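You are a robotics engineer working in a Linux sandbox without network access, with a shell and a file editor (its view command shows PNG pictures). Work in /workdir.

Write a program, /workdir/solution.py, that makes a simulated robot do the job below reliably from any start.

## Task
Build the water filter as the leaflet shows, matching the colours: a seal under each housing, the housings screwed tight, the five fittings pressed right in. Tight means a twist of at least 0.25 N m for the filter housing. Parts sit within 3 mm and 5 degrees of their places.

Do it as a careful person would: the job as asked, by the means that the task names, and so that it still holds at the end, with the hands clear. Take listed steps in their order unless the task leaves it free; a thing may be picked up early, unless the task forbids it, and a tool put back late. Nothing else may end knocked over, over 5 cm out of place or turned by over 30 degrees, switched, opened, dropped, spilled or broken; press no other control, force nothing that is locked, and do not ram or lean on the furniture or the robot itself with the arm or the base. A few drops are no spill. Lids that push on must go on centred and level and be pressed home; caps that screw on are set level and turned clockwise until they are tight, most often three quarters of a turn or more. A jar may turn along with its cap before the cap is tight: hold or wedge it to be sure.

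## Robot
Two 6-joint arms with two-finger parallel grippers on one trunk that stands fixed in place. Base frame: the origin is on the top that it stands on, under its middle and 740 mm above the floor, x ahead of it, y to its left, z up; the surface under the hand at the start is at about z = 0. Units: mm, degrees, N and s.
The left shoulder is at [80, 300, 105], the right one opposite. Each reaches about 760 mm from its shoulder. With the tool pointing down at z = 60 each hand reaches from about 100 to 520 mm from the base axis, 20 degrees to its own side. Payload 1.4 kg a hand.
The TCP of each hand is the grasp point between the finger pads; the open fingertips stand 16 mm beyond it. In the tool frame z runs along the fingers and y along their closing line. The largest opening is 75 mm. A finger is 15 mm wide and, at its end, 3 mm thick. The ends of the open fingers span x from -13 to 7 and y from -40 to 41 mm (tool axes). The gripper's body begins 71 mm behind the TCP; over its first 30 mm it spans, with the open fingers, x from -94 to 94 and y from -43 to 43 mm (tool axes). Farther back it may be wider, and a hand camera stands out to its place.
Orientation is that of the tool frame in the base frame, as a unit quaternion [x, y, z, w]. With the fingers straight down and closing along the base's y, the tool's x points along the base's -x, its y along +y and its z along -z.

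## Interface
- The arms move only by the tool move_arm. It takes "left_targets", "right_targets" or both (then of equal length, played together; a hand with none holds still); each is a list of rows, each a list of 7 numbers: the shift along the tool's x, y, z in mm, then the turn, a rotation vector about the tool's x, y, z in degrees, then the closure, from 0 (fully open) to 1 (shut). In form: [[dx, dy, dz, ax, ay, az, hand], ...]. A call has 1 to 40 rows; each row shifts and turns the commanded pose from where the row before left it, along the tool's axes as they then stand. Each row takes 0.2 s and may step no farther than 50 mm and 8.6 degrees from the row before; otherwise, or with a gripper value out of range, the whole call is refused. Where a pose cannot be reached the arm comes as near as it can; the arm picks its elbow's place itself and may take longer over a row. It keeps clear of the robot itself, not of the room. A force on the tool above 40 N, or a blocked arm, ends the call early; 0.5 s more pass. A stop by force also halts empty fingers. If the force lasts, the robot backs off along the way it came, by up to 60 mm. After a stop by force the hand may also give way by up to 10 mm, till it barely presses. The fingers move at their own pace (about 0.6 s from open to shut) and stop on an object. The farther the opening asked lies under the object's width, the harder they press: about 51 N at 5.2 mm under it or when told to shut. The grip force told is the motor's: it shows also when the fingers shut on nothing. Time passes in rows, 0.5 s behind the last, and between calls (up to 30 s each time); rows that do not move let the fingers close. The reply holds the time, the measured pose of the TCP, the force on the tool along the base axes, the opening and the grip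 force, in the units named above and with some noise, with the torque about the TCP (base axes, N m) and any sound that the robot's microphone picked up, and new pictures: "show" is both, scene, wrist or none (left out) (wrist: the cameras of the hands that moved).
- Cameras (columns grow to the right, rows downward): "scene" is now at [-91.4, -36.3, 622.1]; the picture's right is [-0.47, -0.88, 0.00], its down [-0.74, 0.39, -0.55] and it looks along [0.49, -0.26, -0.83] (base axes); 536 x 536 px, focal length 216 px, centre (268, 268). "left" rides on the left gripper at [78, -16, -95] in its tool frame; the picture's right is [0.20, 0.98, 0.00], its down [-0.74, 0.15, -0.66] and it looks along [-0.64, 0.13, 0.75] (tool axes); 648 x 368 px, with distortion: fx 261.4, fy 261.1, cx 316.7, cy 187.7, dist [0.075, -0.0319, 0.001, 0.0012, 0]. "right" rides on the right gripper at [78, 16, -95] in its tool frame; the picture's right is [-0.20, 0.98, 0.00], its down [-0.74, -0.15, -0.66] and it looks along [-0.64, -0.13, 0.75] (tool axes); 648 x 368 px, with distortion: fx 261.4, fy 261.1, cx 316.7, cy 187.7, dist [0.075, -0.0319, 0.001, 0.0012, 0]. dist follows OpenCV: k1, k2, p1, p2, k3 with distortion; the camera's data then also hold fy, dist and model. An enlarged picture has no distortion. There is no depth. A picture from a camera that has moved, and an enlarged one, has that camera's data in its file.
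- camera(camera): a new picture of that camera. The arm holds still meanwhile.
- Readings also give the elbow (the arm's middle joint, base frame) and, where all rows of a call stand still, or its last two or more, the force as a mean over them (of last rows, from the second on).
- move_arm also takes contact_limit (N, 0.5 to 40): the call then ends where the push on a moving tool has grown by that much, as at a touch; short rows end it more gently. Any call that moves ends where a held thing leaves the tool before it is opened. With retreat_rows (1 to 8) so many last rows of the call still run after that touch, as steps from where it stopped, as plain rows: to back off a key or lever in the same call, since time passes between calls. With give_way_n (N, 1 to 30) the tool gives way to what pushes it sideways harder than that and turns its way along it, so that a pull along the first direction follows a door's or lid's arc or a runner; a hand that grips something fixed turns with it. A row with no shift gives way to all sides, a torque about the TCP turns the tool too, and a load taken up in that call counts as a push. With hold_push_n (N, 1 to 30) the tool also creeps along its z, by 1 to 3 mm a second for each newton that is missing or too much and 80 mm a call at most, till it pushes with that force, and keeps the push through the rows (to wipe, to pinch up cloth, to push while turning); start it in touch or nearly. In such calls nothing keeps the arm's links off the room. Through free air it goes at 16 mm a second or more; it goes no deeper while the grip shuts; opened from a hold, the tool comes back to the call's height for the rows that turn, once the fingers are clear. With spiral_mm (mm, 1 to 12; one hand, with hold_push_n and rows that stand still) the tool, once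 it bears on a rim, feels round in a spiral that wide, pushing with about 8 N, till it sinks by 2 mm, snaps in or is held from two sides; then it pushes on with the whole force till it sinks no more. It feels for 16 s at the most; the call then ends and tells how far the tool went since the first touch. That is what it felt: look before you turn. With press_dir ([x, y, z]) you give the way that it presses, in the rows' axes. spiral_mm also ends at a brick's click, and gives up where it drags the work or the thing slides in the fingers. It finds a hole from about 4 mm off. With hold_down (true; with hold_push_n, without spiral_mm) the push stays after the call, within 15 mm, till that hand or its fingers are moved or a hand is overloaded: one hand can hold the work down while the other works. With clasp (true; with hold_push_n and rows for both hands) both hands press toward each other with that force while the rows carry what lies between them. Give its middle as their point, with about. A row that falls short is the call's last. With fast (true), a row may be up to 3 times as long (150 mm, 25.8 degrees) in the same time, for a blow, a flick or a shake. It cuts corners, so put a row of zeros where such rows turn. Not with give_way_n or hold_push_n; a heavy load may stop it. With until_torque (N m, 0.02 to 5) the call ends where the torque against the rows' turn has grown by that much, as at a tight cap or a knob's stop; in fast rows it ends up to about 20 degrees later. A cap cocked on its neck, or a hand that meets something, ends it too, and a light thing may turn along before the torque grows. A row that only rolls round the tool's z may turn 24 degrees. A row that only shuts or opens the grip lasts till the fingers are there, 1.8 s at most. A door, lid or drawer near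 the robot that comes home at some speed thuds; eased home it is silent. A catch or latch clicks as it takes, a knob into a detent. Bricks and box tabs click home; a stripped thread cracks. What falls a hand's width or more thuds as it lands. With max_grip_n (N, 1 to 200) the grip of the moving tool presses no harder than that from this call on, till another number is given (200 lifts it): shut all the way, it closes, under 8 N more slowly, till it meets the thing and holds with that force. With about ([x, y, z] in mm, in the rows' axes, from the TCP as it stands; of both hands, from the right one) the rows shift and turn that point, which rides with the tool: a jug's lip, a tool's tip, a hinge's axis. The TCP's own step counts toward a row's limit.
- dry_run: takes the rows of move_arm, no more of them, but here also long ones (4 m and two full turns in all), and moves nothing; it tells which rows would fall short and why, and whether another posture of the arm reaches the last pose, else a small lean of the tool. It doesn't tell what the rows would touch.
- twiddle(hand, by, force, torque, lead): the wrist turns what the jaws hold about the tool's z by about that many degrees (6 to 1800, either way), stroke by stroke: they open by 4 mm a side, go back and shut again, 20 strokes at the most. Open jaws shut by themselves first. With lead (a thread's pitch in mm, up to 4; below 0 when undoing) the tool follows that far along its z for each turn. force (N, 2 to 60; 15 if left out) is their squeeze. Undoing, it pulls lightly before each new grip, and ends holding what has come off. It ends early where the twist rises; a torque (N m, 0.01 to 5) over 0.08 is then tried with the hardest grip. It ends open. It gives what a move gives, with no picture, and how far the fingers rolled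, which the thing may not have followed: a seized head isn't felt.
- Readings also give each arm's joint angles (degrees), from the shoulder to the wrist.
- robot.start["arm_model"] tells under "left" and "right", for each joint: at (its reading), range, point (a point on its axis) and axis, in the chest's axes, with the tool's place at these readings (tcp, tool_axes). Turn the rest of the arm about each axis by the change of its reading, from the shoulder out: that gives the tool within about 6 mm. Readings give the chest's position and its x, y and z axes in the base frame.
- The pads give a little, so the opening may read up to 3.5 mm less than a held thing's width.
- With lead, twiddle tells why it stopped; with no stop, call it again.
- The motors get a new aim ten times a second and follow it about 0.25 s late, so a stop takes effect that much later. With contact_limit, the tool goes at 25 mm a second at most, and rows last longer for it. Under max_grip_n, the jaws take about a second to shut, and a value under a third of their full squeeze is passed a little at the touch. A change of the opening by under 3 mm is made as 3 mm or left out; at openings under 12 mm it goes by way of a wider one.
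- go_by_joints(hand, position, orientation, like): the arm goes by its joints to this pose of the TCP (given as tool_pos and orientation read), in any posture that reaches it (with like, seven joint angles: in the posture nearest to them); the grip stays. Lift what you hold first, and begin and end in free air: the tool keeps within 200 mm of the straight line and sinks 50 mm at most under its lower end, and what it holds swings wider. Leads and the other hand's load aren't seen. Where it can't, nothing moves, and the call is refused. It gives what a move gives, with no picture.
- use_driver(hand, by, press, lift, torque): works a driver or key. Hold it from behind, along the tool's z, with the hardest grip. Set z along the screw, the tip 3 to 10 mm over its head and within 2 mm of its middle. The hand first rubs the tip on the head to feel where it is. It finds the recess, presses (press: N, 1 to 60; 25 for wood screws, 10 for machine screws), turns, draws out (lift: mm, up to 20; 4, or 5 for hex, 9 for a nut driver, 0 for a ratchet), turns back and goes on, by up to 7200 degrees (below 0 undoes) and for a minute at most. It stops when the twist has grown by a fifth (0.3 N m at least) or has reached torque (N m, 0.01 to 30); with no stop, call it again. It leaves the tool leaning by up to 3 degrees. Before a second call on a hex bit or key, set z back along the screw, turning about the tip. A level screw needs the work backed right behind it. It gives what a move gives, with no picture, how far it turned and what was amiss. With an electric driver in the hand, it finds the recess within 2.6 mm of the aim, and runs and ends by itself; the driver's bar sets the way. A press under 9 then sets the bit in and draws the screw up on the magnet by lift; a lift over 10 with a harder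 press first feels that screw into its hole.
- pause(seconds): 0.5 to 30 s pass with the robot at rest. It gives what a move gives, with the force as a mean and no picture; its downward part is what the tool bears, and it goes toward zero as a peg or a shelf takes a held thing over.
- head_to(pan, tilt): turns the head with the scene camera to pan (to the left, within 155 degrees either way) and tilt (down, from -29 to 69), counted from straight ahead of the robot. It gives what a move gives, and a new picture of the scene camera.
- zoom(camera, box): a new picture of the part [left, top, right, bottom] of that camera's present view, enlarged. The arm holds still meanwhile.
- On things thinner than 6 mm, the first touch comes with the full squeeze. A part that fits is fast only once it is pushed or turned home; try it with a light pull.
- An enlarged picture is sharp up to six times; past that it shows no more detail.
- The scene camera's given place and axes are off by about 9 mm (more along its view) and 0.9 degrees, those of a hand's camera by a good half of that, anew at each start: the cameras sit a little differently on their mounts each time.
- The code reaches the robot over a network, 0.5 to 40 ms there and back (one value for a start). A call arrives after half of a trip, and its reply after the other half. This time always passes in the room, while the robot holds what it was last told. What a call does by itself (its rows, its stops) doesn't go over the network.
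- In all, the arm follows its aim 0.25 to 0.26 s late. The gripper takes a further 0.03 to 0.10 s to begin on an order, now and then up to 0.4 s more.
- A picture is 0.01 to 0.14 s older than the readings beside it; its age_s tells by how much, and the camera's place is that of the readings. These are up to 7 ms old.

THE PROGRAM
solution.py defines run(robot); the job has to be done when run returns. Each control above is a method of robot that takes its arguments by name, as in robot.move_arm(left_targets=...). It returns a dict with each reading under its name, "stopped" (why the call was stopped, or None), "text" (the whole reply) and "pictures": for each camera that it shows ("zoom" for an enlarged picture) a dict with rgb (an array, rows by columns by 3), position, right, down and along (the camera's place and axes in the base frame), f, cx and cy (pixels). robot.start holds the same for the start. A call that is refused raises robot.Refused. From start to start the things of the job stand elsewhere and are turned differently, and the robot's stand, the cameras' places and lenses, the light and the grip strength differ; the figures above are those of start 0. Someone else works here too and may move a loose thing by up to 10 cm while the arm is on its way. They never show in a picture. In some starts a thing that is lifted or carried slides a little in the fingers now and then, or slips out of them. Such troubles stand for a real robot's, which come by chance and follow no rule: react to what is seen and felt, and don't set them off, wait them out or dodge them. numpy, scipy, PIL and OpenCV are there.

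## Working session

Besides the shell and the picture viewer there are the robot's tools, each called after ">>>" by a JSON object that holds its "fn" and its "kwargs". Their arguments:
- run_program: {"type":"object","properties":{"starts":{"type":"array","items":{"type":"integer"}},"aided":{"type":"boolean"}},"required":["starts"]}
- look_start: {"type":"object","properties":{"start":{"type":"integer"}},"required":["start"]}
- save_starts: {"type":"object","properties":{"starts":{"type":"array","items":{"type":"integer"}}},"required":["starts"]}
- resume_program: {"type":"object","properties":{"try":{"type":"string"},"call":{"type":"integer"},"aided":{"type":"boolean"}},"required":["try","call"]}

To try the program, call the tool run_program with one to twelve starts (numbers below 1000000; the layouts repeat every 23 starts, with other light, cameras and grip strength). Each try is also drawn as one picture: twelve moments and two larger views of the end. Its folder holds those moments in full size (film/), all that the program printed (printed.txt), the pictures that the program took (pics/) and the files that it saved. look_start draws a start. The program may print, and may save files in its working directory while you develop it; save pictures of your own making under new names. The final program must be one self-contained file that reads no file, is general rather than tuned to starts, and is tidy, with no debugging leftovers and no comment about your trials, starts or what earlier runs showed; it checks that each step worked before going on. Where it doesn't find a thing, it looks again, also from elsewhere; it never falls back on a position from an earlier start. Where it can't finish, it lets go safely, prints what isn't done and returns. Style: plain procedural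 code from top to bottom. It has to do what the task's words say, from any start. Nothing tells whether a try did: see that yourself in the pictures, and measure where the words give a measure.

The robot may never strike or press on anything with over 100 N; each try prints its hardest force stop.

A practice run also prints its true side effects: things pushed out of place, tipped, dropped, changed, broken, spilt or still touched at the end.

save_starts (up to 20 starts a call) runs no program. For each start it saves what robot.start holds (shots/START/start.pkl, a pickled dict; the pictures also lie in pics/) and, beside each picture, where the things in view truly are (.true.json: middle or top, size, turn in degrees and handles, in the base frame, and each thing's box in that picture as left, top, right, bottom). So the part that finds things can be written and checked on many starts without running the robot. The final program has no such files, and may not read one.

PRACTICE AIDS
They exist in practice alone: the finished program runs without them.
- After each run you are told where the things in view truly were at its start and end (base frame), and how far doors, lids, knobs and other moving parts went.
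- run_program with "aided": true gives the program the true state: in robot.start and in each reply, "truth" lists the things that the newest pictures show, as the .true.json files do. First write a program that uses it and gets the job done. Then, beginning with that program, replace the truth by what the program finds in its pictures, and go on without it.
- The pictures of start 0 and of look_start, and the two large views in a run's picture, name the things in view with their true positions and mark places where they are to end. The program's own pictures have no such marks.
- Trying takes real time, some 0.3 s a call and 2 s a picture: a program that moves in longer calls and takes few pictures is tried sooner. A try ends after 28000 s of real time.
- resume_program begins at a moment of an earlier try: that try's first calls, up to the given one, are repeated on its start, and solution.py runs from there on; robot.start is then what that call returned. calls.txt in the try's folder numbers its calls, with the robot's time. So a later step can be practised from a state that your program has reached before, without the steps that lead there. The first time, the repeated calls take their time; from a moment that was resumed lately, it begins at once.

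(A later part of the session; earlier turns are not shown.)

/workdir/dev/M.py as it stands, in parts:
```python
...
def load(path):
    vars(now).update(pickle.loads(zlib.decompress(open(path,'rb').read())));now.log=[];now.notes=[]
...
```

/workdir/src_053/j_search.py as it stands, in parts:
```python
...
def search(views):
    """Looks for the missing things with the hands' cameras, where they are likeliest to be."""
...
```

>>> {"fn": "run_program", "kwargs": {"starts": [59,60,61,62,63,64,65,66,67,68,69,71]}}

```text
start 59: the program ran to its end; ended at 2163 s after 995 calls; force stops 1, the hardest at 40 N; side effects: none; picture: runs/053_start59/film.png
truly, at the start (base frame, mm): filter base middle [215.0, -94.0, 27.0], turned 178.0 degrees; seal ring middle [436.0, -13.0, 19.0], turned 91.0 degrees; sediment cartridge middle [398.0, 71.0, 48.0], turned -138.0 degrees; seal ring middle [438.0, -100.0, 19.0], turned 91.0 degrees; carbon cartridge middle [494.0, 102.0, 48.0], turned -139.0 degrees; seal ring middle [440.0, -187.0, 19.0], turned 91.0 degrees; resin cartridge middle [324.0, 68.0, 48.0], turned 56.0 degrees; filter housing middle [119.0, 154.0, 28.0], turned -145.0 degrees; filter housing middle [239.0, 65.0, 53.0], turned 121.0 degrees; filter housing middle [501.0, 190.0, 28.0], turned 22.0 degrees; inlet elbow middle [322.0, -409.0, 8.0], turned 10.0 degrees; pressure gauge middle [173.0, -274.0, 19.0], turned -111.0 degrees; drain bung middle [390.0, -404.0, 11.0], turned 36.0 degrees; tap knob middle [463.0, -425.0, 15.0], turned -38.0 degrees; swan spout middle [286.0, -355.0, 75.0], turned -84.0 degrees; pilot nozzle middle [398.0, 300.0, 38.0], turned 90.0 degrees
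truly, at the end (base frame, mm): filter base middle [215.0, -96.0, 27.0], turned 177.0 degrees; sediment cartridge middle [301.0, -130.0, 78.0], turned -174.0 degrees; seal ring middle [213.0, -126.0, 32.0], turned -93.0 degrees; carbon cartridge middle [213.0, -126.0, 78.0], turned -158.0 degrees; seal ring middle [301.0, -129.0, 32.0], turned 129.0 degrees; resin cartridge middle [127.0, -121.0, 78.0], turned 136.0 degrees; filter housing middle [127.0, -121.0, 88.0], turned -31.0 degrees; filter housing middle [300.0, -130.0, 88.0], turned 118.0 degrees; filter housing middle [214.0, -125.0, 88.0], turned -66.0 degrees; inlet elbow middle [325.0, -47.0, 54.0], turned 176.0 degrees; pressure gauge middle [271.0, -52.0, 52.0], turned 34.0 degrees; drain bung middle [217.0, -50.0, 49.0], turned -17.0 degrees; tap knob middle [163.0, -47.0, 52.0], turned 13.0 degrees; swan spout middle [109.0, -17.0, 101.0], turned 178.0 degrees
the right arm could not reach a place
the fingers missed the housing
the right arm was stopped in row 1 (right hand): the force on the tool passed its limit at 40 N (the readings are from after the stop)
the bung does not sit right
the fingers missed the bung
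the fingers missed the bung
 calls 995 cpu 208

start 60: the program ran to its end; ended at 2359 s after 1103 calls; force stops 1, the hardest at 42 N; side effects: none; picture: runs/053_start60/film.png
truly, at the start (base frame, mm): filter base middle [303.0, -120.0, 27.0], turned -88.0 degrees; seal ring middle [449.0, -57.0, 19.0], turned 92.0 degrees; sediment cartridge middle [511.0, 216.0, 48.0], turned -23.0 degrees; seal ring middle [452.0, -144.0, 19.0], turned 92.0 degrees; carbon cartridge middle [398.0, 120.0, 48.0], turned 88.0 degrees; seal ring middle [454.0, -231.0, 19.0], turned 92.0 degrees; resin cartridge middle [101.0, 124.0, 48.0], turned -78.0 degrees; filter housing middle [262.0, 88.0, 28.0], turned -35.0 degrees; filter housing middle [285.0, 179.0, 28.0], turned 174.0 degrees; filter housing middle [492.0, 95.0, 28.0], turned 89.0 degrees; inlet elbow middle [167.0, -295.0, 8.0], turned 179.0 degrees; pressure gauge middle [147.0, -42.0, 19.0], turned 142.0 degrees; drain bung middle [149.0, -208.0, 11.0], turned 130.0 degrees; tap knob middle [238.0, -311.0, 15.0], turned -7.0 degrees; swan spout middle [270.0, -362.0, 75.0], turned -96.0 degrees; pilot nozzle middle [398.0, 300.0, 38.0], turned 90.0 degrees
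truly, at the end (base frame, mm): filter base middle [304.0, -120.0, 27.0], turned -88.0 degrees; seal ring middle [333.0, -120.0, 32.0], turned 64.0 degrees; sediment cartridge middle [331.0, -31.0, 78.0], turned -35.0 degrees; seal ring middle [330.0, -33.0, 32.0], turned 122.0 degrees; carbon cartridge middle [334.0, -119.0, 78.0], turned 86.0 degrees; seal ring middle [337.0, -206.0, 32.0], turned 47.0 degrees; resin cartridge middle [337.0, -206.0, 78.0], turned -149.0 degrees; filter housing middle [334.0, -119.0, 88.0], turned 41.0 degrees; filter housing middle [337.0, -206.0, 88.0], turned -151.0 degrees; filter housing middle [330.0, -32.0, 88.0], turned 60.0 degrees; inlet elbow middle [246.0, -14.0, 54.0], turned -88.0 degrees; pressure gauge middle [255.0, -68.0, 52.0], turned 12.0 degrees; drain bung middle [258.0, -122.0, 49.0], turned 83.0 degrees; tap knob middle [260.0, -176.0, 52.0], turned -166.0 degrees; swan spout middle [234.0, -231.0, 101.0], turned -87.0 degrees
the yellow has slid in the fingers
the yellow has to be brought in anew
the bung is not pressed home
the bung is not pressed home
the bung is not pressed home
the bung is not pressed home
 calls 1103 cpu 254

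start 61: the program ran to its end; ended at 1658 s after 801 calls; force stops 0; side effects: none; picture: runs/053_start61/film.png
truly, at the start (base frame, mm): filter base middle [293.0, -115.0, 27.0], turned -90.0 degrees; seal ring middle [428.0, -34.0, 19.0], turned 87.0 degrees; sediment cartridge middle [165.0, 54.0, 48.0], turned -97.0 degrees; seal ring middle [423.0, -120.0, 19.0], turned 87.0 degrees; carbon cartridge middle [105.0, -11.0, 48.0], turned -17.0 degrees; seal ring middle [417.0, -207.0, 19.0], turned 87.0 degrees; resin cartridge middle [122.0, -114.0, 48.0], turned -163.0 degrees; filter housing middle [261.0, 174.0, 28.0], turned 69.0 degrees; filter housing middle [373.0, 93.0, 28.0], turned -178.0 degrees; filter housing middle [489.0, 183.0, 28.0], turned -109.0 degrees; inlet elbow middle [176.0, -297.0, 8.0], turned -154.0 degrees; pressure gauge middle [441.0, -373.0, 27.0], turned 10.0 degrees; drain bung middle [185.0, -122.0, 11.0], turned -10.0 degrees; tap knob middle [502.0, -257.0, 15.0], turned -71.0 degrees; swan spout middle [231.0, -377.0, 75.0], turned -89.0 degrees; pilot nozzle middle [398.0, 300.0, 38.0], turned 90.0 degrees
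truly, at the end (base frame, mm): filter base middle [292.0, -116.0, 27.0], turned -90.0 degrees; sediment cartridge middle [323.0, -29.0, 78.0], turned -140.0 degrees; seal ring middle [321.0, -204.0, 32.0], turned -32.0 degrees; carbon cartridge middle [322.0, -116.0, 78.0], turned -47.0 degrees; seal ring middle [323.0, -28.0, 32.0], turned 29.0 degrees; resin cartridge middle [322.0, -204.0, 78.0], turned -173.0 degrees; filter housing middle [321.0, -203.0, 88.0], turned -127.0 degrees; filter housing middle [323.0, -29.0, 88.0], turned 53.0 degrees; filter housing middle [322.0, -116.0, 88.0], turned 159.0 degrees; inlet elbow middle [239.0, -7.0, 54.0], turned -91.0 degrees; pressure gauge middle [247.0, -62.0, 52.0], turned 114.0 degrees; drain bung middle [246.0, -116.0, 49.0], turned 155.0 degrees; tap knob middle [245.0, -169.0, 52.0], turned 105.0 degrees; swan spout middle [218.0, -224.0, 101.0], turned -89.0 degrees
the left hand did not get to its place
 calls 801 cpu 158

start 62: the program ran to its end; ended at 2015 s after 947 calls; force stops 0; side effects: none; picture: runs/053_start62/film.png
truly, at the start (base frame, mm): filter base middle [299.0, -102.0, 27.0], turned -87.0 degrees; seal ring middle [426.0, -28.0, 19.0], turned 90.0 degrees; sediment cartridge middle [123.0, -70.0, 48.0], turned -106.0 degrees; seal ring middle [426.0, -115.0, 19.0], turned 90.0 degrees; carbon cartridge middle [493.0, -95.0, 48.0], turned -173.0 degrees; seal ring middle [426.0, -202.0, 19.0], turned 90.0 degrees; resin cartridge middle [440.0, 57.0, 48.0], turned -17.0 degrees; filter housing middle [170.0, 162.0, 28.0], turned 116.0 degrees; filter housing middle [303.0, 148.0, 28.0], turned -84.0 degrees; filter housing middle [494.0, 216.0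, 28.0], turned 32.0 degrees; inlet elbow middle [497.0, -256.0, 8.0], turned -2.0 degrees; pressure gauge middle [401.0, -399.0, 19.0], turned -29.0 degrees; tap knob middle [466.0, -409.0, 15.0], turned -39.0 degrees; swan spout middle [268.0, -336.0, 75.0], turned -95.0 degrees; pilot nozzle middle [398.0, 300.0, 38.0], turned 90.0 degrees; flame probe middle [398.0, 258.0, 38.0], turned 90.0 degrees
truly, at the end (base frame, mm): filter base middle [300.0, -102.0, 27.0], turned -87.0 degrees; seal ring middle [334.0, -187.0, 32.0], turned -86.0 degrees; sediment cartridge middle [326.0, -13.0, 78.0], turned -61.0 degrees; seal ring middle [326.0, -15.0, 32.0], turned 140.0 degrees; carbon cartridge middle [329.0, -101.0, 78.0], turned 113.0 degrees; seal ring middle [329.0, -101.0, 32.0], turned 111.0 degrees; resin cartridge middle [334.0, -187.0, 78.0], turned -117.0 degrees; filter housing middle [326.0, -14.0, 88.0], turned 68.0 degrees; filter housing middle [330.0, -101.0, 88.0], turned 153.0 degrees; filter housing middle [334.0, -187.0, 88.0], turned -155.0 degrees; inlet elbow middle [241.0, 3.0, 54.0], turned -87.0 degrees; pressure gauge middle [251.0, -50.0, 52.0], turned 67.0 degrees; drain bung middle [254.0, -104.0, 49.0], turned 156.0 degrees; tap knob middle [257.0, -158.0, 52.0], turned 168.0 degrees; swan spout middle [231.0, -213.0, 101.0], turned -89.0 degrees
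the right arm was stopped in row 4 (right hand): the held thing left the tool
the seal has slipped out
 calls 947 cpu 197

start 63: the program ran to its end; ended at 2466 s after 1030 calls; force stops 0; side effects: none; picture: runs/053_start63/film.png
truly, at the start (base frame, mm): filter base middle [251.0, -321.0, 27.0], turned -90.0 degrees; seal ring middle [406.0, -244.0, 19.0], turned 90.0 degrees; sediment cartridge middle [309.0, -139.0, 48.0], turned 54.0 degrees; seal ring middle [406.0, -331.0, 19.0], turned 90.0 degrees; carbon cartridge middle [243.0, -85.0, 48.0], turned -174.0 degrees; seal ring middle [405.0, -418.0, 19.0], turned 90.0 degrees; resin cartridge middle [486.0, -28.0, 48.0], turned 80.0 degrees; filter housing middle [120.0, -129.0, 28.0], turned 21.0 degrees; filter housing middle [325.0, -24.0, 53.0], turned 93.0 degrees; filter housing middle [406.0, -29.0, 53.0], turned 80.0 degrees; inlet elbow middle [435.0, -609.0, 8.0], turned -5.0 degrees; pressure gauge middle [58.0, -428.0, 19.0], turned 107.0 degrees; drain bung middle [506.0, -437.0, 11.0], turned -103.0 degrees; tap knob middle [516.0, -576.0, 15.0], turned -139.0 degrees; swan spout middle [247.0, -561.0, 75.0], turned -91.0 degrees; seal board middle [406.0, -331.0, 9.0], turned -90.0 degrees
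truly, at the end (base frame, mm): filter base middle [251.0, -321.0, 27.0], turned -90.0 degrees; seal ring middle [282.0, -321.0, 32.0], turned -20.0 degrees; sediment cartridge middle [280.0, -234.0, 78.0], turned 69.0 degrees; seal ring middle [281.0, -407.0, 32.0], turned -21.0 degrees; carbon cartridge middle [281.0, -321.0, 78.0], turned 77.0 degrees; seal ring middle [280.0, -234.0, 32.0], turned 68.0 degrees; resin cartridge middle [280.0, -409.0, 78.0], turned 0.0 degrees; filter housing middle [281.0, -321.0, 88.0], turned 6.0 degrees; filter housing middle [281.0, -234.0, 88.0], turned 132.0 degrees; filter housing middle [281.0, -408.0, 88.0], turned 19.0 degrees; inlet elbow middle [197.0, -213.0, 54.0], turned -90.0 degrees; pressure gauge middle [205.0, -267.0, 52.0], turned 0.0 degrees; drain bung middle [205.0, -321.0, 50.0], turned 64.0 degrees; tap knob middle [205.0, -375.0, 52.0], turned 120.0 degrees; swan spout middle [178.0, -430.0, 101.0], turned -90.0 degrees
the fingers missed the knob
 calls 1030 cpu 495

start 64: the program ran to its end; ended at 2274 s after 1050 calls; force stops 0; side effects: none; picture: runs/053_start64/film.png
truly, at the start (base frame, mm): filter base middle [302.0, -126.0, 27.0], turned -92.0 degrees; seal ring middle [428.0, 12.0, 19.0], turned 92.0 degrees; sediment cartridge middle [160.0, 182.0, 48.0], turned -54.0 degrees; seal ring middle [431.0, -75.0, 19.0], turned 92.0 degrees; carbon cartridge middle [158.0, -59.0, 48.0], turned 118.0 degrees; seal ring middle [434.0, -162.0, 19.0], turned 92.0 degrees; resin cartridge middle [158.0, -141.0, 48.0], turned 61.0 degrees; filter housing middle [157.0, 98.0, 28.0], turned -3.0 degrees; filter housing middle [331.0, 147.0, 28.0], turned 8.0 degrees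; filter housing middle [471.0, 137.0, 28.0], turned 54.0 degrees; inlet elbow middle [388.0, -415.0, 8.0], turned 110.0 degrees; pressure gauge middle [503.0, -76.0, 19.0], turned -76.0 degrees; drain bung middle [217.0, -320.0, 11.0], turned -127.0 degrees; swan spout middle [296.0, -357.0, 75.0], turned -92.0 degrees; pilot nozzle middle [398.0, 300.0, 38.0], turned 90.0 degrees; flame probe middle [398.0, 258.0, 38.0], turned 90.0 degrees
truly, at the end (base frame, mm): filter base middle [302.0, -125.0, 27.0], turned -91.0 degrees; seal ring middle [329.0, -213.0, 32.0], turned 21.0 degrees; sediment cartridge middle [334.0, -39.0, 78.0], turned -126.0 degrees; carbon cartridge middle [331.0, -126.0, 78.0], turned 84.0 degrees; resin cartridge middle [330.0, -213.0, 78.0], turned 33.0 degrees; filter housing middle [330.0, -213.0, 88.0], turned -125.0 degrees; filter housing middle [334.0, -39.0, 88.0], turned 113.0 degrees; filter housing middle [332.0, -126.0, 88.0], turned -178.0 degrees; inlet elbow middle [251.0, -16.0, 54.0], turned -92.0 degrees; pressure gauge middle [257.0, -70.0, 52.0], turned 145.0 degrees; drain bung middle [256.0, -124.0, 49.0], turned 177.0 degrees; tap knob middle [254.0, -178.0, 52.0], turned -152.0 degrees; swan spout middle [226.0, -232.0, 101.0], turned -90.0 degrees
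the housing has slid in the fingers
the housing has to be brought in anew
the housing has slid in the fingers
the housing has to be brought in anew
the knob cannot be brought to its place
 calls 1050 cpu 282

start 65: the program ran to its end; ended at 3234 s after 1179 calls; force stops 0; side effects: none; picture: runs/053_start65/film.png
truly, at the start (base frame, mm): filter base middle [195.0, -144.0, 27.0], turned 166.0 degrees; seal ring middle [417.0, -2.0, 19.0], turned 90.0 degrees; sediment cartridge middle [176.0, 22.0, 48.0], turned 154.0 degrees; seal ring middle [417.0, -89.0, 19.0], turned 90.0 degrees; carbon cartridge middle [387.0, 164.0, 48.0], turned 34.0 degrees; seal ring middle [416.0, -176.0, 19.0], turned 90.0 degrees; resin cartridge middle [300.0, 159.0, 48.0], turned 28.0 degrees; filter housing middle [101.0, 103.0, 28.0], turned -11.0 degrees; filter housing middle [378.0, 93.0, 53.0], turned 85.0 degrees; filter housing middle [497.0, 187.0, 28.0], turned 171.0 degrees; inlet elbow middle [192.0, -312.0, 8.0], turned -101.0 degrees; pressure gauge middle [522.0, -430.0, 19.0], turned 148.0 degrees; drain bung middle [509.0, -362.0, 11.0], turned 176.0 degrees; tap knob middle [493.0, -168.0, 15.0], turned 175.0 degrees; swan spout middle [240.0, -365.0, 75.0], turned -85.0 degrees; pilot nozzle middle [398.0, 300.0, 38.0], turned 90.0 degrees
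truly, at the end (base frame, mm): filter base middle [194.0, -144.0, 27.0], turned 166.0 degrees; seal ring middle [272.0, -194.0, 32.0], turned -100.0 degrees; sediment cartridge middle [271.0, -193.0, 78.0], turned 179.0 degrees; seal ring middle [187.0, -174.0, 32.0], turned 84.0 degrees; carbon cartridge middle [187.0, -172.0, 78.0], turned 51.0 degrees; seal ring middle [102.0, -154.0, 32.0], turned -129.0 degrees; resin cartridge middle [102.0, -152.0, 78.0], turned -7.0 degrees; filter housing middle [187.0, -173.0, 88.0], turned 83.0 degrees; filter housing middle [271.0, -193.0, 88.0], turned 54.0 degrees; filter housing middle [102.0, -153.0, 88.0], turned 150.0 degrees; inlet elbow middle [312.0, -117.0, 54.0], turned 164.0 degrees; pressure gauge middle [257.0, -112.0, 52.0], turned 138.0 degrees; drain bung middle [205.0, -99.0, 50.0], turned 42.0 degrees; tap knob middle [152.0, -87.0, 52.0], turned -13.0 degrees; swan spout middle [105.0, -47.0, 101.0], turned 168.0 degrees
the fingers missed the seal
the seal does not keep still
the seal does not keep still
the fingers missed the seal
the fingers missed the seal
the seal does not keep still
 calls 1179 cpu 1041

start 66: the program ran to its end; ended at 1856 s after 880 calls; force stops 0; side effects: none; picture: runs/053_start66/film.png
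truly, at the start (base frame, mm): filter base middle [293.0, -217.0, 27.0], turned -92.0 degrees; seal ring middle [414.0, -133.0, 19.0], turned 94.0 degrees; sediment cartridge middle [223.0, 31.0, 48.0], turned -177.0 degrees; seal ring middle [419.0, -220.0, 19.0], turned 94.0 degrees; carbon cartridge middle [155.0, -246.0, 48.0], turned -150.0 degrees; seal ring middle [425.0, -307.0, 19.0], turned 94.0 degrees; resin cartridge middle [98.0, -164.0, 48.0], turned 58.0 degrees; filter housing middle [102.0, 108.0, 28.0], turned -76.0 degrees; filter housing middle [335.0, -11.0, 28.0], turned -12.0 degrees; filter housing middle [481.0, 42.0, 28.0], turned 113.0 degrees; inlet elbow middle [346.0, -531.0, 8.0], turned -156.0 degrees; pressure gauge middle [503.0, -197.0, 19.0], turned 180.0 degrees; tap knob middle [457.0, -506.0, 15.0], turned 122.0 degrees; swan spout middle [259.0, -460.0, 75.0], turned -88.0 degrees; spark plug middle [398.0, 242.0, 38.0], turned 90.0 degrees; pilot nozzle middle [398.0, 200.0, 38.0], turned 90.0 degrees
truly, at the end (base frame, mm): filter base middle [292.0, -217.0, 27.0], turned -91.0 degrees; sediment cartridge middle [324.0, -130.0, 78.0], turned -167.0 degrees; carbon cartridge middle [322.0, -218.0, 78.0], turned 113.0 degrees; seal ring middle [320.0, -305.0, 32.0], turned 50.0 degrees; resin cartridge middle [320.0, -305.0, 78.0], turned 6.0 degrees; filter housing middle [325.0, -131.0, 88.0], turned 170.0 degrees; filter housing middle [322.0, -218.0, 88.0], turned 156.0 degrees; filter housing middle [320.0, -305.0, 88.0], turned -156.0 degrees; inlet elbow middle [242.0, -107.0, 54.0], turned -91.0 degrees; pressure gauge middle [248.0, -162.0, 52.0], turned -170.0 degrees; drain bung middle [246.0, -216.0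, 49.0], turned 135.0 degrees; tap knob middle [245.0, -270.0, 52.0], turned 33.0 degrees; swan spout middle [216.0, -323.0, 101.0], turned -90.0 degrees
something is in the way of the seal
the seal has to be brought in anew
the right arm was stopped in row 4 (right hand): the held thing left the tool
the left arm could not reach a place
 calls 880 cpu 221

start 67: the program ran to its end; ended at 2005 s after 933 calls; force stops 0; side effects: none; picture: runs/053_start67/film.png
truly, at the start (base frame, mm): filter base middle [287.0, -206.0, 27.0], turned -87.0 degrees; seal ring middle [426.0, -128.0, 19.0], turned 90.0 degrees; sediment cartridge middle [106.0, -177.0, 48.0], turned -109.0 degrees; seal ring middle [426.0, -215.0, 19.0], turned 90.0 degrees; carbon cartridge middle [473.0, -55.0, 48.0], turned 138.0 degrees; seal ring middle [426.0, -302.0, 19.0], turned 90.0 degrees; resin cartridge middle [508.0, -203.0, 48.0], turned 112.0 degrees; filter housing middle [134.0, 83.0, 28.0], turned 51.0 degrees; filter housing middle [318.0, 25.0, 53.0], turned 103.0 degrees; filter housing middle [451.0, 25.0, 28.0], turned 172.0 degrees; inlet elbow middle [494.0, -529.0, 8.0], turned -8.0 degrees; pressure gauge middle [505.0, -295.0, 19.0], turned -16.0 degrees; drain bung middle [171.0, -183.0, 11.0], turned -51.0 degrees; tap knob middle [502.0, -416.0, 15.0], turned -125.0 degrees; swan spout middle [206.0, -496.0, 75.0], turned -84.0 degrees; spark plug middle [398.0, 242.0, 38.0], turned 90.0 degrees
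truly, at the end (base frame, mm): filter base middle [287.0, -206.0, 27.0], turned -87.0 degrees; seal ring middle [321.0, -292.0, 32.0], turned -141.0 degrees; sediment cartridge middle [312.0, -118.0, 78.0], turned -112.0 degrees; carbon cartridge middle [316.0, -205.0, 78.0], turned 54.0 degrees; resin cartridge middle [322.0, -291.0, 78.0], turned -139.0 degrees; filter housing middle [321.0, -291.0, 88.0], turned -46.0 degrees; filter housing middle [312.0, -118.0, 88.0], turned 78.0 degrees; filter housing middle [317.0, -204.0, 88.0], turned -141.0 degrees; inlet elbow middle [228.0, -101.0, 54.0], turned -88.0 degrees; pressure gauge middle [238.0, -154.0, 52.0], turned 15.0 degrees; drain bung middle [241.0, -208.0, 49.0], turned 104.0 degrees; tap knob middle [243.0, -262.0, 52.0], turned 49.0 degrees; swan spout middle [218.0, -318.0, 101.0], turned -86.0 degrees
the right arm could not reach a place
 calls 933 cpu 226

start 68: the program ran to its end; ended at 1932 s after 904 calls; force stops 0; side effects: none; picture: runs/053_start68/film.png
truly, at the start (base frame, mm): filter base middle [293.0, -115.0, 27.0], turned -90.0 degrees; seal ring middle [426.0, -28.0, 19.0], turned 90.0 degrees; sediment cartridge middle [138.0, -73.0, 48.0], turned 131.0 degrees; seal ring middle [426.0, -115.0, 19.0], turned 90.0 degrees; carbon cartridge middle [512.0, 23.0, 48.0], turned 30.0 degrees; seal ring middle [426.0, -202.0, 19.0], turned 90.0 degrees; resin cartridge middle [273.0, 86.0, 48.0], turned -132.0 degrees; filter housing middle [144.0, 61.0, 28.0], turned -22.0 degrees; filter housing middle [362.0, 106.0, 28.0], turned 146.0 degrees; filter housing middle [475.0, 154.0, 28.0], turned 40.0 degrees; inlet elbow middle [499.0, -261.0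, 8.0], turned -90.0 degrees; pressure gauge middle [609.0, -357.0, 19.0], turned -109.0 degrees; drain bung middle [494.0, -111.0, 11.0], turned -88.0 degrees; tap knob middle [413.0, -408.0, 15.0], turned -66.0 degrees; swan spout middle [258.0, -360.0, 75.0], turned -90.0 degrees; pilot nozzle middle [398.0, 300.0, 38.0], turned 90.0 degrees
truly, at the end (base frame, mm): filter base middle [293.0, -115.0, 27.0], turned -90.0 degrees; sediment cartridge middle [324.0, -28.0, 78.0], turned 115.0 degrees; seal ring middle [323.0, -202.0, 32.0], turned 101.0 degrees; carbon cartridge middle [322.0, -115.0, 78.0], turned -13.0 degrees; seal ring middle [323.0, -29.0, 32.0], turned 126.0 degrees; resin cartridge middle [322.0, -202.0, 78.0], turned 147.0 degrees; filter housing middle [323.0, -115.0, 88.0], turned 158.0 degrees; filter housing middle [323.0, -28.0, 88.0], turned 54.0 degrees; filter housing middle [322.0, -202.0, 88.0], turned -151.0 degrees; inlet elbow middle [240.0, -7.0, 54.0], turned -90.0 degrees; pressure gauge middle [247.0, -61.0, 52.0], turned -125.0 degrees; drain bung middle [247.0, -115.0, 49.0], turned -172.0 degrees; tap knob middle [246.0, -169.0, 52.0], turned 148.0 degrees; swan spout middle [219.0, -223.0, 101.0], turned -90.0 degrees
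the right arm was stopped in row 4 (right hand): the held thing left the tool
the seal has slipped out
the right arm was stopped in row 4 (right hand): the held thing left the tool
the right arm was stopped in row 4 (right hand): the held thing left the tool
the seal has slipped out
the housing has slid in the fingers
 calls 904 cpu 210

start 69: the program ran to its end; ended at 2025 s after 968 calls; force stops 0; side effects: none; picture: runs/053_start69/film.png
truly, at the start (base frame, mm): filter base middle [293.0, -329.0, 27.0], turned -89.0 degrees; seal ring middle [426.0, -228.0, 19.0], turned 90.0 degrees; sediment cartridge middle [390.0, -115.0, 48.0], turned 70.0 degrees; seal ring middle [426.0, -315.0, 19.0], turned 90.0 degrees; carbon cartridge middle [463.0, -138.0, 48.0], turned -157.0 degrees; seal ring middle [426.0, -402.0, 19.0], turned 90.0 degrees; resin cartridge middle [214.0, -130.0, 48.0], turned -51.0 degrees; filter housing middle [68.0, -138.0, 28.0], turned -34.0 degrees; filter housing middle [285.0, -32.0, 28.0], turned 89.0 degrees; filter housing middle [495.0, -49.0, 53.0], turned 114.0 degrees; inlet elbow middle [468.0, -449.0, 8.0], turned 57.0 degrees; pressure gauge middle [588.0, -579.0, 19.0], turned -166.0 degrees; drain bung middle [501.0, -388.0, 11.0], turned 149.0 degrees; tap knob middle [164.0, -310.0, 15.0], turned 177.0 degrees; swan spout middle [258.0, -560.0, 75.0], turned -90.0 degrees; jet manifold middle [430.0, 300.0, 13.0], turned -90.0 degrees
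truly, at the end (base frame, mm): filter base middle [292.0, -329.0, 27.0], turned -89.0 degrees; seal ring middle [324.0, -416.0, 33.0], turned 51.0 degrees; sediment cartridge middle [320.0, -242.0, 78.0], turned 69.0 degrees; seal ring middle [322.0, -329.0, 32.0], turned 18.0 degrees; carbon cartridge middle [322.0, -328.0, 78.0], turned 113.0 degrees; seal ring middle [321.0, -241.0, 32.0], turned 5.0 degrees; resin cartridge middle [323.0, -415.0, 78.0], turned -114.0 degrees; filter housing middle [322.0, -329.0, 88.0], turned -4.0 degrees; filter housing middle [321.0, -242.0, 88.0], turned 149.0 degrees; filter housing middle [324.0, -416.0, 88.0], turned 65.0 degrees; inlet elbow middle [237.0, -222.0, 54.0], turned -91.0 degrees; pressure gauge middle [245.0, -276.0, 52.0], turned -83.0 degrees; drain bung middle [246.0, -330.0, 49.0], turned 118.0 degrees; tap knob middle [247.0, -384.0, 53.0], turned 165.0 degrees; swan spout middle [221.0, -439.0, 102.0], turned -88.0 degrees
the housing has slid in the fingers
the housing has to be brought in anew
the left arm was stopped in row 19 (left hand): the arm was blocked
the knob has slid in the fingers
the knob has to be brought in anew
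 calls 968 cpu 210

start 71: the program ran to its end; ended at 2277 s after 998 calls; force stops 0; side effects: none; picture: runs/053_start71/film.png
truly, at the start (base frame, mm): filter base middle [293.0, -315.0, 27.0], turned -90.0 degrees; seal ring middle [427.0, -156.0, 19.0], turned 92.0 degrees; sediment cartridge middle [250.0, -124.0, 48.0], turned 71.0 degrees; seal ring middle [429.0, -243.0, 19.0], turned 92.0 degrees; carbon cartridge middle [511.0, -309.0, 48.0], turned -162.0 degrees; seal ring middle [432.0, -330.0, 19.0], turned 92.0 degrees; resin cartridge middle [515.0, -100.0, 48.0], turned -167.0 degrees; filter housing middle [133.0, -130.0, 28.0], turned -65.0 degrees; filter housing middle [286.0, -32.0, 28.0], turned -10.0 degrees; filter housing middle [493.0, -13.0, 28.0], turned 9.0 degrees; inlet elbow middle [198.0, -611.0, 8.0], turned -175.0 degrees; drain bung middle [176.0, -519.0, 11.0], turned 175.0 degrees; tap knob middle [433.0, -598.0, 12.0], turned 39.0 degrees; swan spout middle [288.0, -579.0, 75.0], turned -83.0 degrees; jet manifold middle [430.0, 300.0, 13.0], turned -90.0 degrees; seal board middle [429.0, -243.0, 9.0], turned -88.0 degrees
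truly, at the end (base frame, mm): filter base middle [291.0, -315.0, 27.0], turned -91.0 degrees; seal ring middle [318.0, -402.0, 32.0], turned 62.0 degrees; sediment cartridge middle [322.0, -228.0, 78.0], turned 52.0 degrees; seal ring middle [320.0, -314.0, 32.0], turned 92.0 degrees; carbon cartridge middle [321.0, -315.0, 78.0], turned 134.0 degrees; seal ring middle [322.0, -228.0, 32.0], turned -41.0 degrees; resin cartridge middle [320.0, -402.0, 78.0], turned 26.0 degrees; filter housing middle [319.0, -402.0, 88.0], turned -144.0 degrees; filter housing middle [322.0, -228.0, 88.0], turned 113.0 degrees; filter housing middle [321.0, -315.0, 88.0], turned 109.0 degrees; inlet elbow middle [239.0, -206.0, 55.0], turned -92.0 degrees; pressure gauge middle [246.0, -260.0, 52.0], turned 48.0 degrees; drain bung middle [245.0, -314.0, 49.0], turned 150.0 degrees; tap knob middle [244.0, -368.0, 52.0], turned 46.0 degrees; swan spout middle [216.0, -421.0, 101.0], turned -90.0 degrees
the knob has slid in the fingers
the knob has to be brought in anew
 calls 998 cpu 272
```

```bash
cd /workdir; cat > dev/verify.py <<'E'
import glob,pickle,re,sys,numpy as np
for d in sorted(glob.glob('/workdir/runs/'+sys.argv[1]+'_*'),key=lambda f:int(f.split('start')[1])):
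    log,notes=pickle.load(open(d+'/log.pkl','rb'));L=open(d+'/trace.txt').read().split('\n')
    snaps=sum('heard: snap' in x[2]['text'] for x in log if x);other=[(i+1,re.search('heard: (.*)',x[2]['text'])[1]) for i,x in enumerate(log) if x and 'heard:' in x[2]['text'] and 'snap' not in x[2]['text']]
    seals=[];tw=[];last=None;turns=[]
    for i,l in enumerate(L):
        if l.startswith('  measured'): last=float(l.split('[')[1].split()[2])
        if l.startswith('  turn'): turns.append((int(l.split()[2]),float(re.findall(r'\[([^\]]*)\]',l)[2].split()[2])))
        if re.match(r'== \d+ done seal',l): seals.append(last)
        if re.match(r'== \d+ done housing',l): tw.append('%d:%.0f(%.0f) z%.1f'%(turns[-1][0]*10,turns[-1][1],np.median([t[1] for t in turns]),last));turns=[]
    print(d[-11:],'snaps',snaps,'seals',seals,'twist',tw,other,'setbacks',sum(l.startswith('Setback') for l in L),[l for l in L if l.startswith(('Not','CRASH'))])
E
python dev/verify.py 053; for s in 59 60 65 68; do echo $s; grep -A1 "^Setback" runs/053_start$s/trace.txt | grep -v '^--' | paste - - | cut -c10-210; done
```

```text
053_start59 snaps 5 seals [1.4, 1.7, 1.4] twist ['1090:70(9) z3.9', '1090:61(8) z3.3', '1090:62(8) z4.6'] [] setbacks 6 []
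053_start60 snaps 5 seals [1.0, 1.5, 1.2] twist ['1110:75(9) z4.8', '1090:61(8) z4.6', '1090:67(8) z3.7'] [] setbacks 9 []
053_start61 snaps 5 seals [1.5, 1.4, 1.7] twist ['1100:76(8) z4.7', '1090:50(9) z4.8', '1110:71(8) z3.2'] [] setbacks 1 []
053_start62 snaps 5 seals [0.8, 1.0, 0.7] twist ['1100:85(7) z3.8', '1090:65(9) z4.3', '1090:62(8) z3.6'] [] setbacks 2 []
053_start63 snaps 5 seals [0.4, 1.0, 1.4] twist ['1090:76(8) z3.4', '1090:60(9) z3.7', '1090:57(8) z3.4'] [] setbacks 1 []
053_start64 snaps 5 seals [1.3, 1.6, -0.5] twist ['1100:55(10) z4.6', '1090:102(8) z4.7', '1090:81(9) z4.3'] [] setbacks 5 []
053_start65 snaps 5 seals [0.8, 1.3, 1.0] twist ['1090:52(8) z3.8', '1090:62(9) z3.5', '1100:59(9) z4.7'] [] setbacks 12 []
053_start66 snaps 5 seals [1.3, 1.4, 1.6] twist ['1090:61(9) z4.8', '1090:60(8) z4.4', '1110:50(9) z4.4'] [] setbacks 4 []
053_start67 snaps 5 seals [1.5, 1.3, 1.5] twist ['1090:65(8) z4.0', '1090:61(9) z3.7', '1100:90(8) z3.0'] [] setbacks 1 []
053_start68 snaps 5 seals [0.5, 0.5, 0.2] twist ['1090:58(8) z4.6', '1090:68(8) z4.0', '1090:77(7) z3.2'] [] setbacks 7 []
053_start69 snaps 5 seals [1.5, 0.8, 1.8] twist ['1090:47(9) z4.3', '1100:68(9) z4.5', '1090:43(9) z3.4'] [] setbacks 5 []
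053_start71 snaps 5 seals [1.2, 0.9, 1.8] twist ['1100:48(8) z3.4', '1090:59(9) z4.5', '1100:98(9) z3.4'] [] setbacks 2 []
59
the right arm could not reach a place	   at 373 ['advance', 'drive', 'send']
the fingers missed the housing	   at 375 ['complete', 'mount', 'bring', 'fetch', 'pick']
the right arm was stopped in row 1 (right hand): the force on the tool passed its limit at 40 N (the readings are from after the stop)	   at 452 ['complete', 'mount', 'bring', 'let_go', 'grip', 'send']
the bung does not sit right	   at 740 ['complete', 'mount', 'unseat']
the fingers missed the bung	   at 751 ['complete', 'mount', 'bring', 'fetch', 'pick']
the fingers missed the bung	   at 762 ['complete', 'mount', 'bring', 'fetch', 'pick']
60
the yellow has slid in the fingers	   at 139 ['insert']
the yellow has to be brought in anew	   at 141 ['complete', 'mount', 'bring']
the bung is not pressed home	   at 691 ['complete', 'press']
the bung is not pressed home	   at 709 ['complete', 'press']
the bung is not pressed home	   at 733 ['complete', 'press']
the bung is not pressed home	   at 748 ['complete', 'press']
the right arm was stopped in row 2 (right hand): the force on the tool passed its limit at 42 N (the readings are from after the stop)	   at 761 ['complete', 'press', 'push_home', 'drive', 'send']
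the bung is not pressed home	   at 784 ['complete', 'press']
the bung is not in its socket	   at 803 ['complete', 'press', 'unseat']
65
the fingers missed the seal	   at 167 ['complete', 'mount', 'bring', 'fetch', 'pick']
the seal does not keep still	   at 189 ['complete', 'mount', 'bring', 'fetch']
the seal does not keep still	   at 216 ['complete', 'mount', 'bring', 'fetch']
the fingers missed the seal	   at 248 ['complete', 'mount', 'bring', 'fetch', 'pick']
the fingers missed the seal	   at 261 ['complete', 'mount', 'bring', 'fetch', 'pick']
the seal does not keep still	   at 285 ['complete', 'mount', 'bring', 'fetch']
the fingers missed the seal	   at 299 ['complete', 'mount', 'bring', 'fetch', 'pick']
the seal does not keep still	   at 338 ['complete', 'mount', 'bring', 'fetch']
the seal does not keep still	   at 366 ['complete', 'mount', 'bring', 'fetch']
the seal does not keep still	   at 384 ['complete', 'mount', 'bring', 'fetch']
the orange has slid in the fingers	   at 488 ['insert']
the orange has to be brought in anew	   at 490 ['complete', 'mount', 'bring']
68
the right arm was stopped in row 4 (right hand): the held thing left the tool	   at 73 ['complete', 'mount', 'bring', 'fetch', 'pick', 'lift', 'drive', 'send']
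the seal has slipped out	   at 74 ['check_hold']
the right arm was stopped in row 4 (right hand): the held thing left the tool	   at 123 ['insert', 'drive', 'send']
the right arm was stopped in row 4 (right hand): the held thing left the tool	   at 137 ['complete', 'mount', 'bring', 'fetch', 'pick', 'lift', 'drive', 'send']
the seal has slipped out	   at 138 ['check_hold']
the housing has slid in the fingers	   at 534 ['insert']
the housing has to be brought in anew	   at 536 ['complete', 'mount', 'bring']
```

View /workdir/runs/053_start64/film.png

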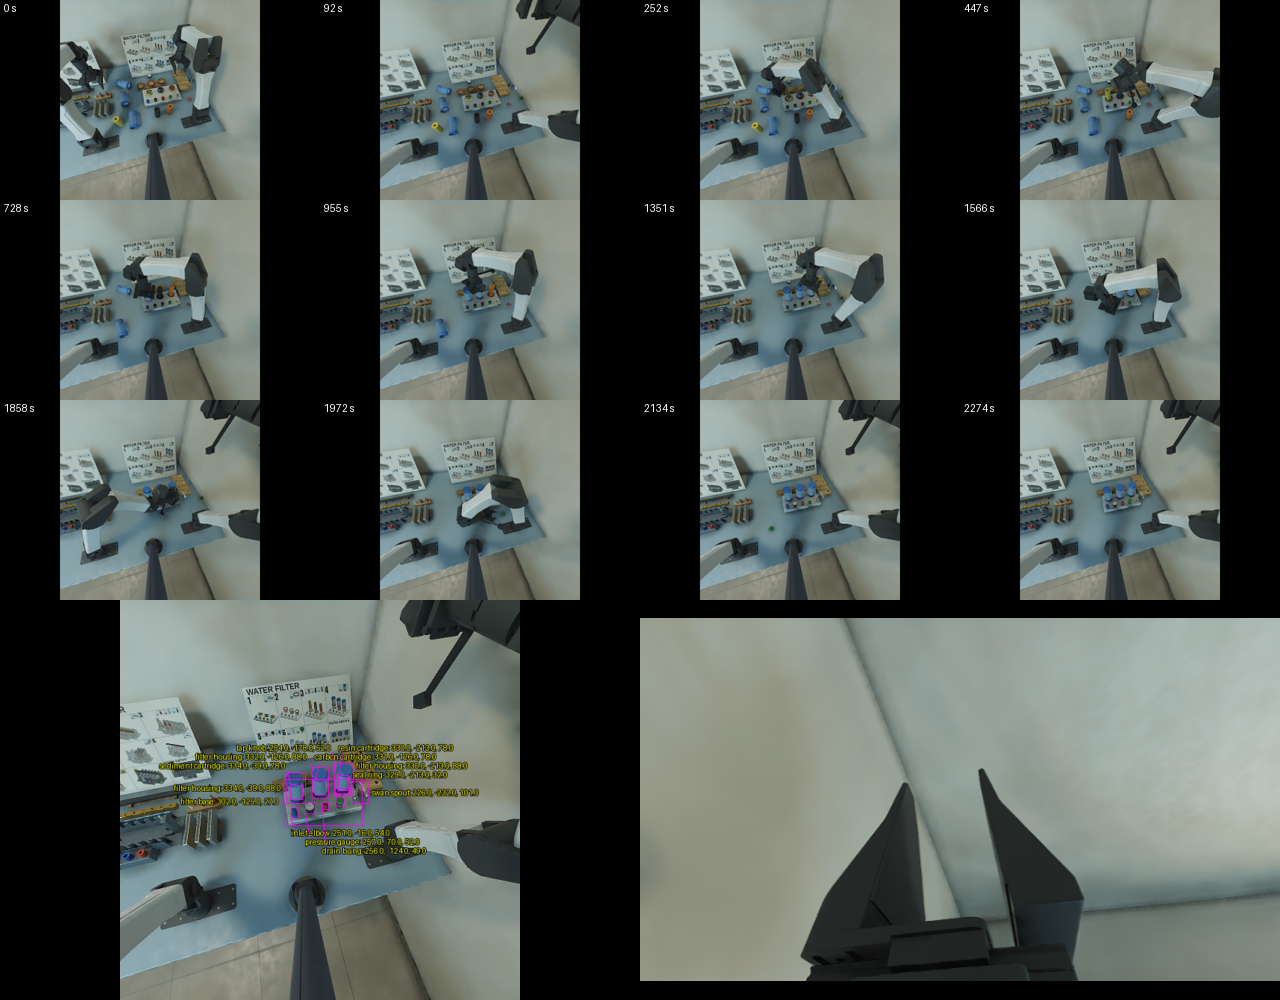

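```bash
cd /workdir; awk '/done housing/{n++} n>=3' runs/053_start60/trace.txt | sed -n '1,/done bung/p' | grep -v "  push\|   at\|^Setback\|drift" | cut -c1-140 | head -60
```

```text
== 649 done housing cpu 98 t 1335
PLAN 650 bung 7.3 right [ 147.  -214.2    9.9]   [ 0.9  0.  -0.5] [-21.7   0.   25. ] [  0   0 -28]
  seen 653 bung 0.80 0.99 [ 146.  -213.8   11.9] [-1.   0.4  2. ] [-0.5  0.8  0.3] 2.1
  at 655 [0.3 1.7 0. ] [-0.7  0.8  1.5]
  grip 656 20.0 20.5 [0.1 0.7 0.9] [-0.2  0.5  2.3]
  held 658 0.59 [-0.1 -0.1 -0.4] 0.2 20.0
SEAT 658 bung 6.8 270
== 658 held bung cpu 117 t 1366
  held 661 0.35 [0.5 0.5 0.1] 0.2 20.0
  off 661 base 0.87 [-0.  -0.1  1.4] [ 0.5 -0.4 26.3] [-0.3  0.3] [-0.1 -0.3  1.2]
  held 663 0.35 [ 0.1  0.1 -0.1] 0.1 20.0
  off 663 base 0.84 [-0.1  0.1  1.4] [ 0.5 -0.7 21.8] [-0.2  0. ] [0.2 1.3 0.5]
  held 666 0.32 [ 0.   0.6 -0.1] 0.1 20.0
  off 666 base 0.49 [-2.6  2.   1.8] [1.3 0.7 3.7] [-1.  -1.2] [-7.2 -0.2 11. ]
  measured 670 0.50 base 0.79 [ -0.   -0.1   1.2  -0.   -0.  -85.4] True
== 670 mounted bung cpu 120 t 1394
PRESS 670 1.8 right [-0.  0. -1.] [ 0.  0. 35.]
  measured 689 0.33 base 0.52 [ -0.1  -0.    2.3  -0.   -0.1 -83.5] True
  measured 691 0.55 base 0.82 [  0.1  -0.    2.9  -0.2   0.  -84.5] True
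PRESS 691 5.3 left [-0.5  0.  -0.9] [12.5  0.  34.2]
  measured 709 0.48 base 0.66 [ -0.    0.   -0.5   0.2   0.  -89.9] True
PRESS 709 6.4 right [ 0.2  0.  -1. ] [-4.3  0.  37.1]
  measured 727 0.36 base 0.61 [ -0.   -0.   12.3   0.   -0.  -93. ] True
  measured 729 0.39 base 0.83 [ -0.   -0.    5.   -0.1  -0.  -87.2] True
  measured 731 0.35 base 0.84 [ -0.   -0.1  12.8   0.2  -0.1 -92.7] True
  measured 733 0.32 base 0.84 [ -0.   -0.    4.    0.1   0.  -87. ] True
PRESS 733 9.6 left [ 0.2  0.  -1. ] [-4.3  0.  34.6]
  measured 748 0.46 base 0.76 [ -0.   -0.1  12.5   0.1  -0.1 -94.3] True
PRESS 749 9.4 right [-0.  0. -1.] [ 0.  0. 35.]
STOP 761  [-0.2 -0.4  1. ] [ 53.4   5.8  32.2  58.5   5.8 -79.9] [-0.5  6.6  7.2 -5.5 10.3 -0.6]
PRESS 764 14.2 right [-0.  0. -1.] [ 0.  0. 35.]
  measured 778 0.22 base 0.76 [  0.    0.   -2.3  -0.1  -0.  -98.1] True
  measured 780 0.17 base 0.73 [  0.   -0.   12.   -0.   -0.  -96.1] True
  measured 782 0.33 base 0.79 [ -0.   -0.    8.1  -0.1  -0.  -93.2] True
  measured 784 0.22 base 0.79 [ -0.1  -0.   11.2  -0.    0.  -94.1] True
PRESS 784 14.3 left [-0.5  0.  -0.9] [13.5  0.  35.4]
  travel 785 7.2 [ 0.1  2.3 -1. ]
  BASE MOVED 796 0.82 [-1.3  3.9  2.7 -0.3  0.1  0.5]
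  measured 796 0.25 base 0.82 [  0.   -0.    3.3   0.    0.  -96.4] True
  measured 798 0.24 base 0.85 [ -0.   -0.    3.8   0.    0.  -93.4] True
  measured 800 0.24 base 0.91 [  0.    0.    7.6  -0.   -0.  -95.9] True
  measured 802 0.24 base 0.87 [ -0.   -0.    6.8   0.   -0.  -96.6] True
  seen 803 bung 0.85 0.90 [ 270.5 -139.9   41.1] [ 17.3 -20.2 -20.2] [-0. -0.  1.] -0.4
PLAN 804 bung 20.9 right [ 270.5 -139.9   41.6]   [ 0.2  0.  -1. ] [-4.3  0.  37.1] [  0   0 -28]
  seen 807 bung 0.80 0.96 [ 280.7 -139.8   40.1] [10.2  0.  -1.5] [-1.  -0.   0.1] 1.0
PLAN 808 bung 57.1 left [ 280.7 -139.8   39.1] relay odd [-0.9  0.1 -0.3] [ 5.8  0.6 16.6] [  0   0 -40]
  BASE MOVED 812 0.71 [ 2.4 -3.6  1.1 -0.5 -0.1 -0.6]
  seen 812 bung 0.37 0.52 [ 274.5 -140.1   47.3] [-6.2 -0.3  8.1] [-0.1  0.2 -1. ] -0.1
  seen 814 bung 0.93 0.95 [ 280.6 -141.6   39.5] [-0.1 -1.8  0.4] [-1. -0.  0.] 0.4
  at 820 [ 0.3  0.6 -0.9] [ 1.3 -4.4  0.3]
  grip 821 20.0 18.533516 [ 0.4  0.8 -0.9] [ 1.4 -3.7  1.1]
  held 823 0.06 [-0.5 -0.7 -0.2] 1.8 20.0
  LAY 823 27.3 [149.4  23.9  10. ] [0.6 0.8 0. ]
  held 826 0.54 [ 0.  -1.4 -1.5] 1.3 20.0
  seen 830 bung 0.90 0.90 [156.   39.3  11.6] [-3.5  3.   1.6] [ 0.6  0.8 -0. ] 1.6
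PLAN 831 bung 21.1 left [156.   39.3  10. ]   [ 0.8  0.  -0.6] [-19.2   0.   28.6] [  0   0 -28]
  seen 834 bung 1.05 0.90 [154.2  34.4  11. ] [-1.8 -5.   1. ] [0.7 0.8 0. ] 1.0
  at 836 [ 1.2 -0.2 -0.1] [0.4 0.6 2.4]
  grip 837 19.7 20.5 [ 1.6 -0.2 -0.2] [-0.1  1.1  3.2]
  held 839 0.54 [ 0.1 -0.3 -0.5] 0.2 19.7
```

```bash
cd /workdir; awk '/done seal/{n++} n>=1' runs/053_start65/trace.txt | grep "PLAN\|seen\|  at \|grip\|==\|found" | grep -v "^   at" | cut -c1-130 | awk '{print}' | sed -n '8,48p'
```

```text
  at 165 [  1.    0.4 -10.6] [5.1 0.1 9.2]
  grip 165 16.0 4.7 [  1.    0.4 -10.6] [5.1 0.1 9.2]
PLAN 169 seal 2.1 right [ 402.9 -194.5    7.6]   [-0.  0. -1.] [ 0. 26. 18.] [  0   0 -28]
  seen 171 seal 0.86 1.00 [ 402.9 -192.7   19.1] [ 0.   1.8 11.5] [-0.7 -0.   0.7] -2.9
PLAN 172 seal 43.2 right [ 408.4 -105.5   27. ] relay odd [-0.2 -0.9 -0.3] [12.2 -7.4 29.7] [  0   0 -40]
  seen 174 seal 0.64 0.99 [ 408.6 -100.7   18.6] [ 0.1  4.7 -8.3] [-0.5  0.8  0.1] -9.8
PLAN 175 seal 44.7 right [ 402.9 -192.7   22. ] relay odd [-0.1  0.8 -0.5] [ 4.9 11.8 31.8] [  0   0 -40]
  seen 177 seal 0.71 0.93 [ 403.6 -193.2   17.3] [ 0.6 -0.5 -4.6] [0.1 1.  0.3] -10.4
PLAN 178 seal 45.1 right [ 408.6 -100.7   28.4] relay odd [0.2 1.  0.1] [22.1 -7.4 14.8] [  0   0 -40]
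  seen 180 seal 0.90 1.00 [ 406.7 -104.4   21.3] [-1.8 -3.7 -7.1] [-0.8 -0.4  0.6] -3.0
PLAN 181 seal 32.3 right [ 406.7 -104.4   24.3]   [ 0.5  0.  -0.9] [-2.8 26.  20.8] [  0   0 -28]
  seen 183 seal 0.66 0.93 [ 406.9 -104.8   17.1] [ 0.2 -0.4 -7.2] [0.9 0.4 0.3] -10.3
PLAN 184 seal 43.5 left [ 406.9 -104.8   27.4] relay odd [-0.3  0.8 -0.5] [ 8.8 13.8 30.8] [  0   0 -40]
  seen 189 seal 0.65 0.99 [ 405.7 -102.9   14.5] [ -1.2   1.9 -13. ] [-0.  0.  1.] 10.4
PLAN 191 seal 1.0 right [ 405.7 -102.9    4.1]   [-0.  0. -1.] [ 0. 26. 18.] [  0   0 -28]
  seen 196 seal 0.78 0.99 [ 407.5 -106.2   20.3] [ 1.7 -3.3 16.2] [-0.6 -0.7  0.4] -6.6
PLAN 197 seal 39.5 right [ 407.5 -106.2   26.9]   [ 0.5  0.  -0.9] [-2.8 26.  20.8] [  0   0 -28]
  seen 199 seal 0.56 0.83 [ 406.  -105.2   18.4] [-1.5  1.  -8.5] [0.5 0.5 0.6] -4.0
  seen 201 seal 0.65 0.80 [ 419.7 -106.3    8. ] [ 12.2  -0.1 -18.8] [-0.1  0.   1. ] 2.9
PLAN 202 seal 0.5 right [ 419.7 -106.3    5.1]   [-0.  0. -1.] [  0. -26.  18.] [  0   0 -28]
  seen 204 seal 0.56 0.92 [ 408.7 -108.    11.4] [-11.   -1.7   6.3] [0.1 0.1 1. ] 5.0
  seen 206 seal 0.72 0.98 [ 407.8 -104.4   19. ] [-11.9   1.9  13.8] [0.2 0.1 1. ] 11.0
PLAN 207 seal 4.7 right [ 407.8 -104.4    7.9]   [-0.2  0.  -1. ] [ 0.6 26.  19.1] [  0   0 -28]
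  seen 209 seal 0.80 0.97 [ 407.3 -108.5   20. ] [-0.6 -4.1 12.1] [-0.3 -0.9  0.4] -6.9
PLAN 210 seal 43.5 right [ 407.3 -108.5   26.9] relay odd [-0.2 -1.  -0.2] [17.3 -6.  31.6] [  0   0 -40]
  seen 212 seal 0.77 0.99 [ 408.5 -101.9   19.2] [ 1.3  6.5 -7.7] [-0.7  0.7  0.3] -8.7
PLAN 213 seal 26.8 left [ 408.5 -101.9   27.9]   [ 0.3  0.  -0.9] [ -1.5 -26.   20.1] [  0   0 -28]
  seen 216 seal 0.59 0.72 [ 419.7 -120.1    8.9] [ 11.1 -18.2 -19. ] [-0.  0.  1.] 6.5
PLAN 218 seal 0.5 right [ 419.7 -120.1    2.4]   [-0.  0. -1.] [ 0. 26. 18.] [  0   0 -28]
  seen 221 seal 0.78 0.98 [ 407.5 -110.3   21.4] [-12.2   9.8  19. ] [-0.2 -0.9  0.3] -6.4
PLAN 222 seal 44.3 right [ 407.5 -110.3   27.8] relay odd [-0.1 -1.  -0.1] [22.2 -1.5 23.8] [  0   0 -40]
  seen 224 seal 0.58 1.00 [ 409.2 -102.2   17.4] [  1.8   8.2 -10.4] [ 0.8 -0.6 -0.2] -10.5
  seen 226 seal 0.64 0.85 [ 422.1 -108.9    9. ] [ 14.6   1.4 -18.8] [-0.  0.  1.] 6.7
PLAN 227 seal 0.1 right [ 422.1 -108.9    2.4]   [-0.  0. -1.] [ 0. 26. 18.] [  0   0 -28]
  seen 229 seal 0.74 0.98 [ 408.7 -106.8   19.2] [-13.4   2.1  16.8] [-0.2 -0.9  0.4] -7.6
PLAN 230 seal 25.1 right [ 408.7 -106.8   26.8]   [ 0.5  0.  -0.9] [ -2.8 -26.   20.8] [  0   0 -28]
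  seen 232 seal 0.50 0.90 [409.9 -96.4  15.1] [  1.2  10.4 -11.7] [ 0.1 -0.   1. ] 7.4
  seen 234 seal 0.60 0.96 [ 409.2 -103.2   16.7] [  0.5   3.6 -10.1] [ 0.1 -0.2  1. ] 8.1
PLAN 235 seal 3.5 right [ 409.2 -103.2    8.5]   [-0.  0. -1.] [  0. -26.  18.] [  0   0 -28]
  seen 237 seal 0.24 0.88 [ 409.8 -103.2   23.9] [ 0.7  0.  15.4] [0.1 0.1 1. ] 16.8
  seen 239 seal 0.75 0.99 [ 409.2 -104.5   19.8] [ 0.  -1.3 11.3] [ 0.1 -0.2  1. ] 11.9
```

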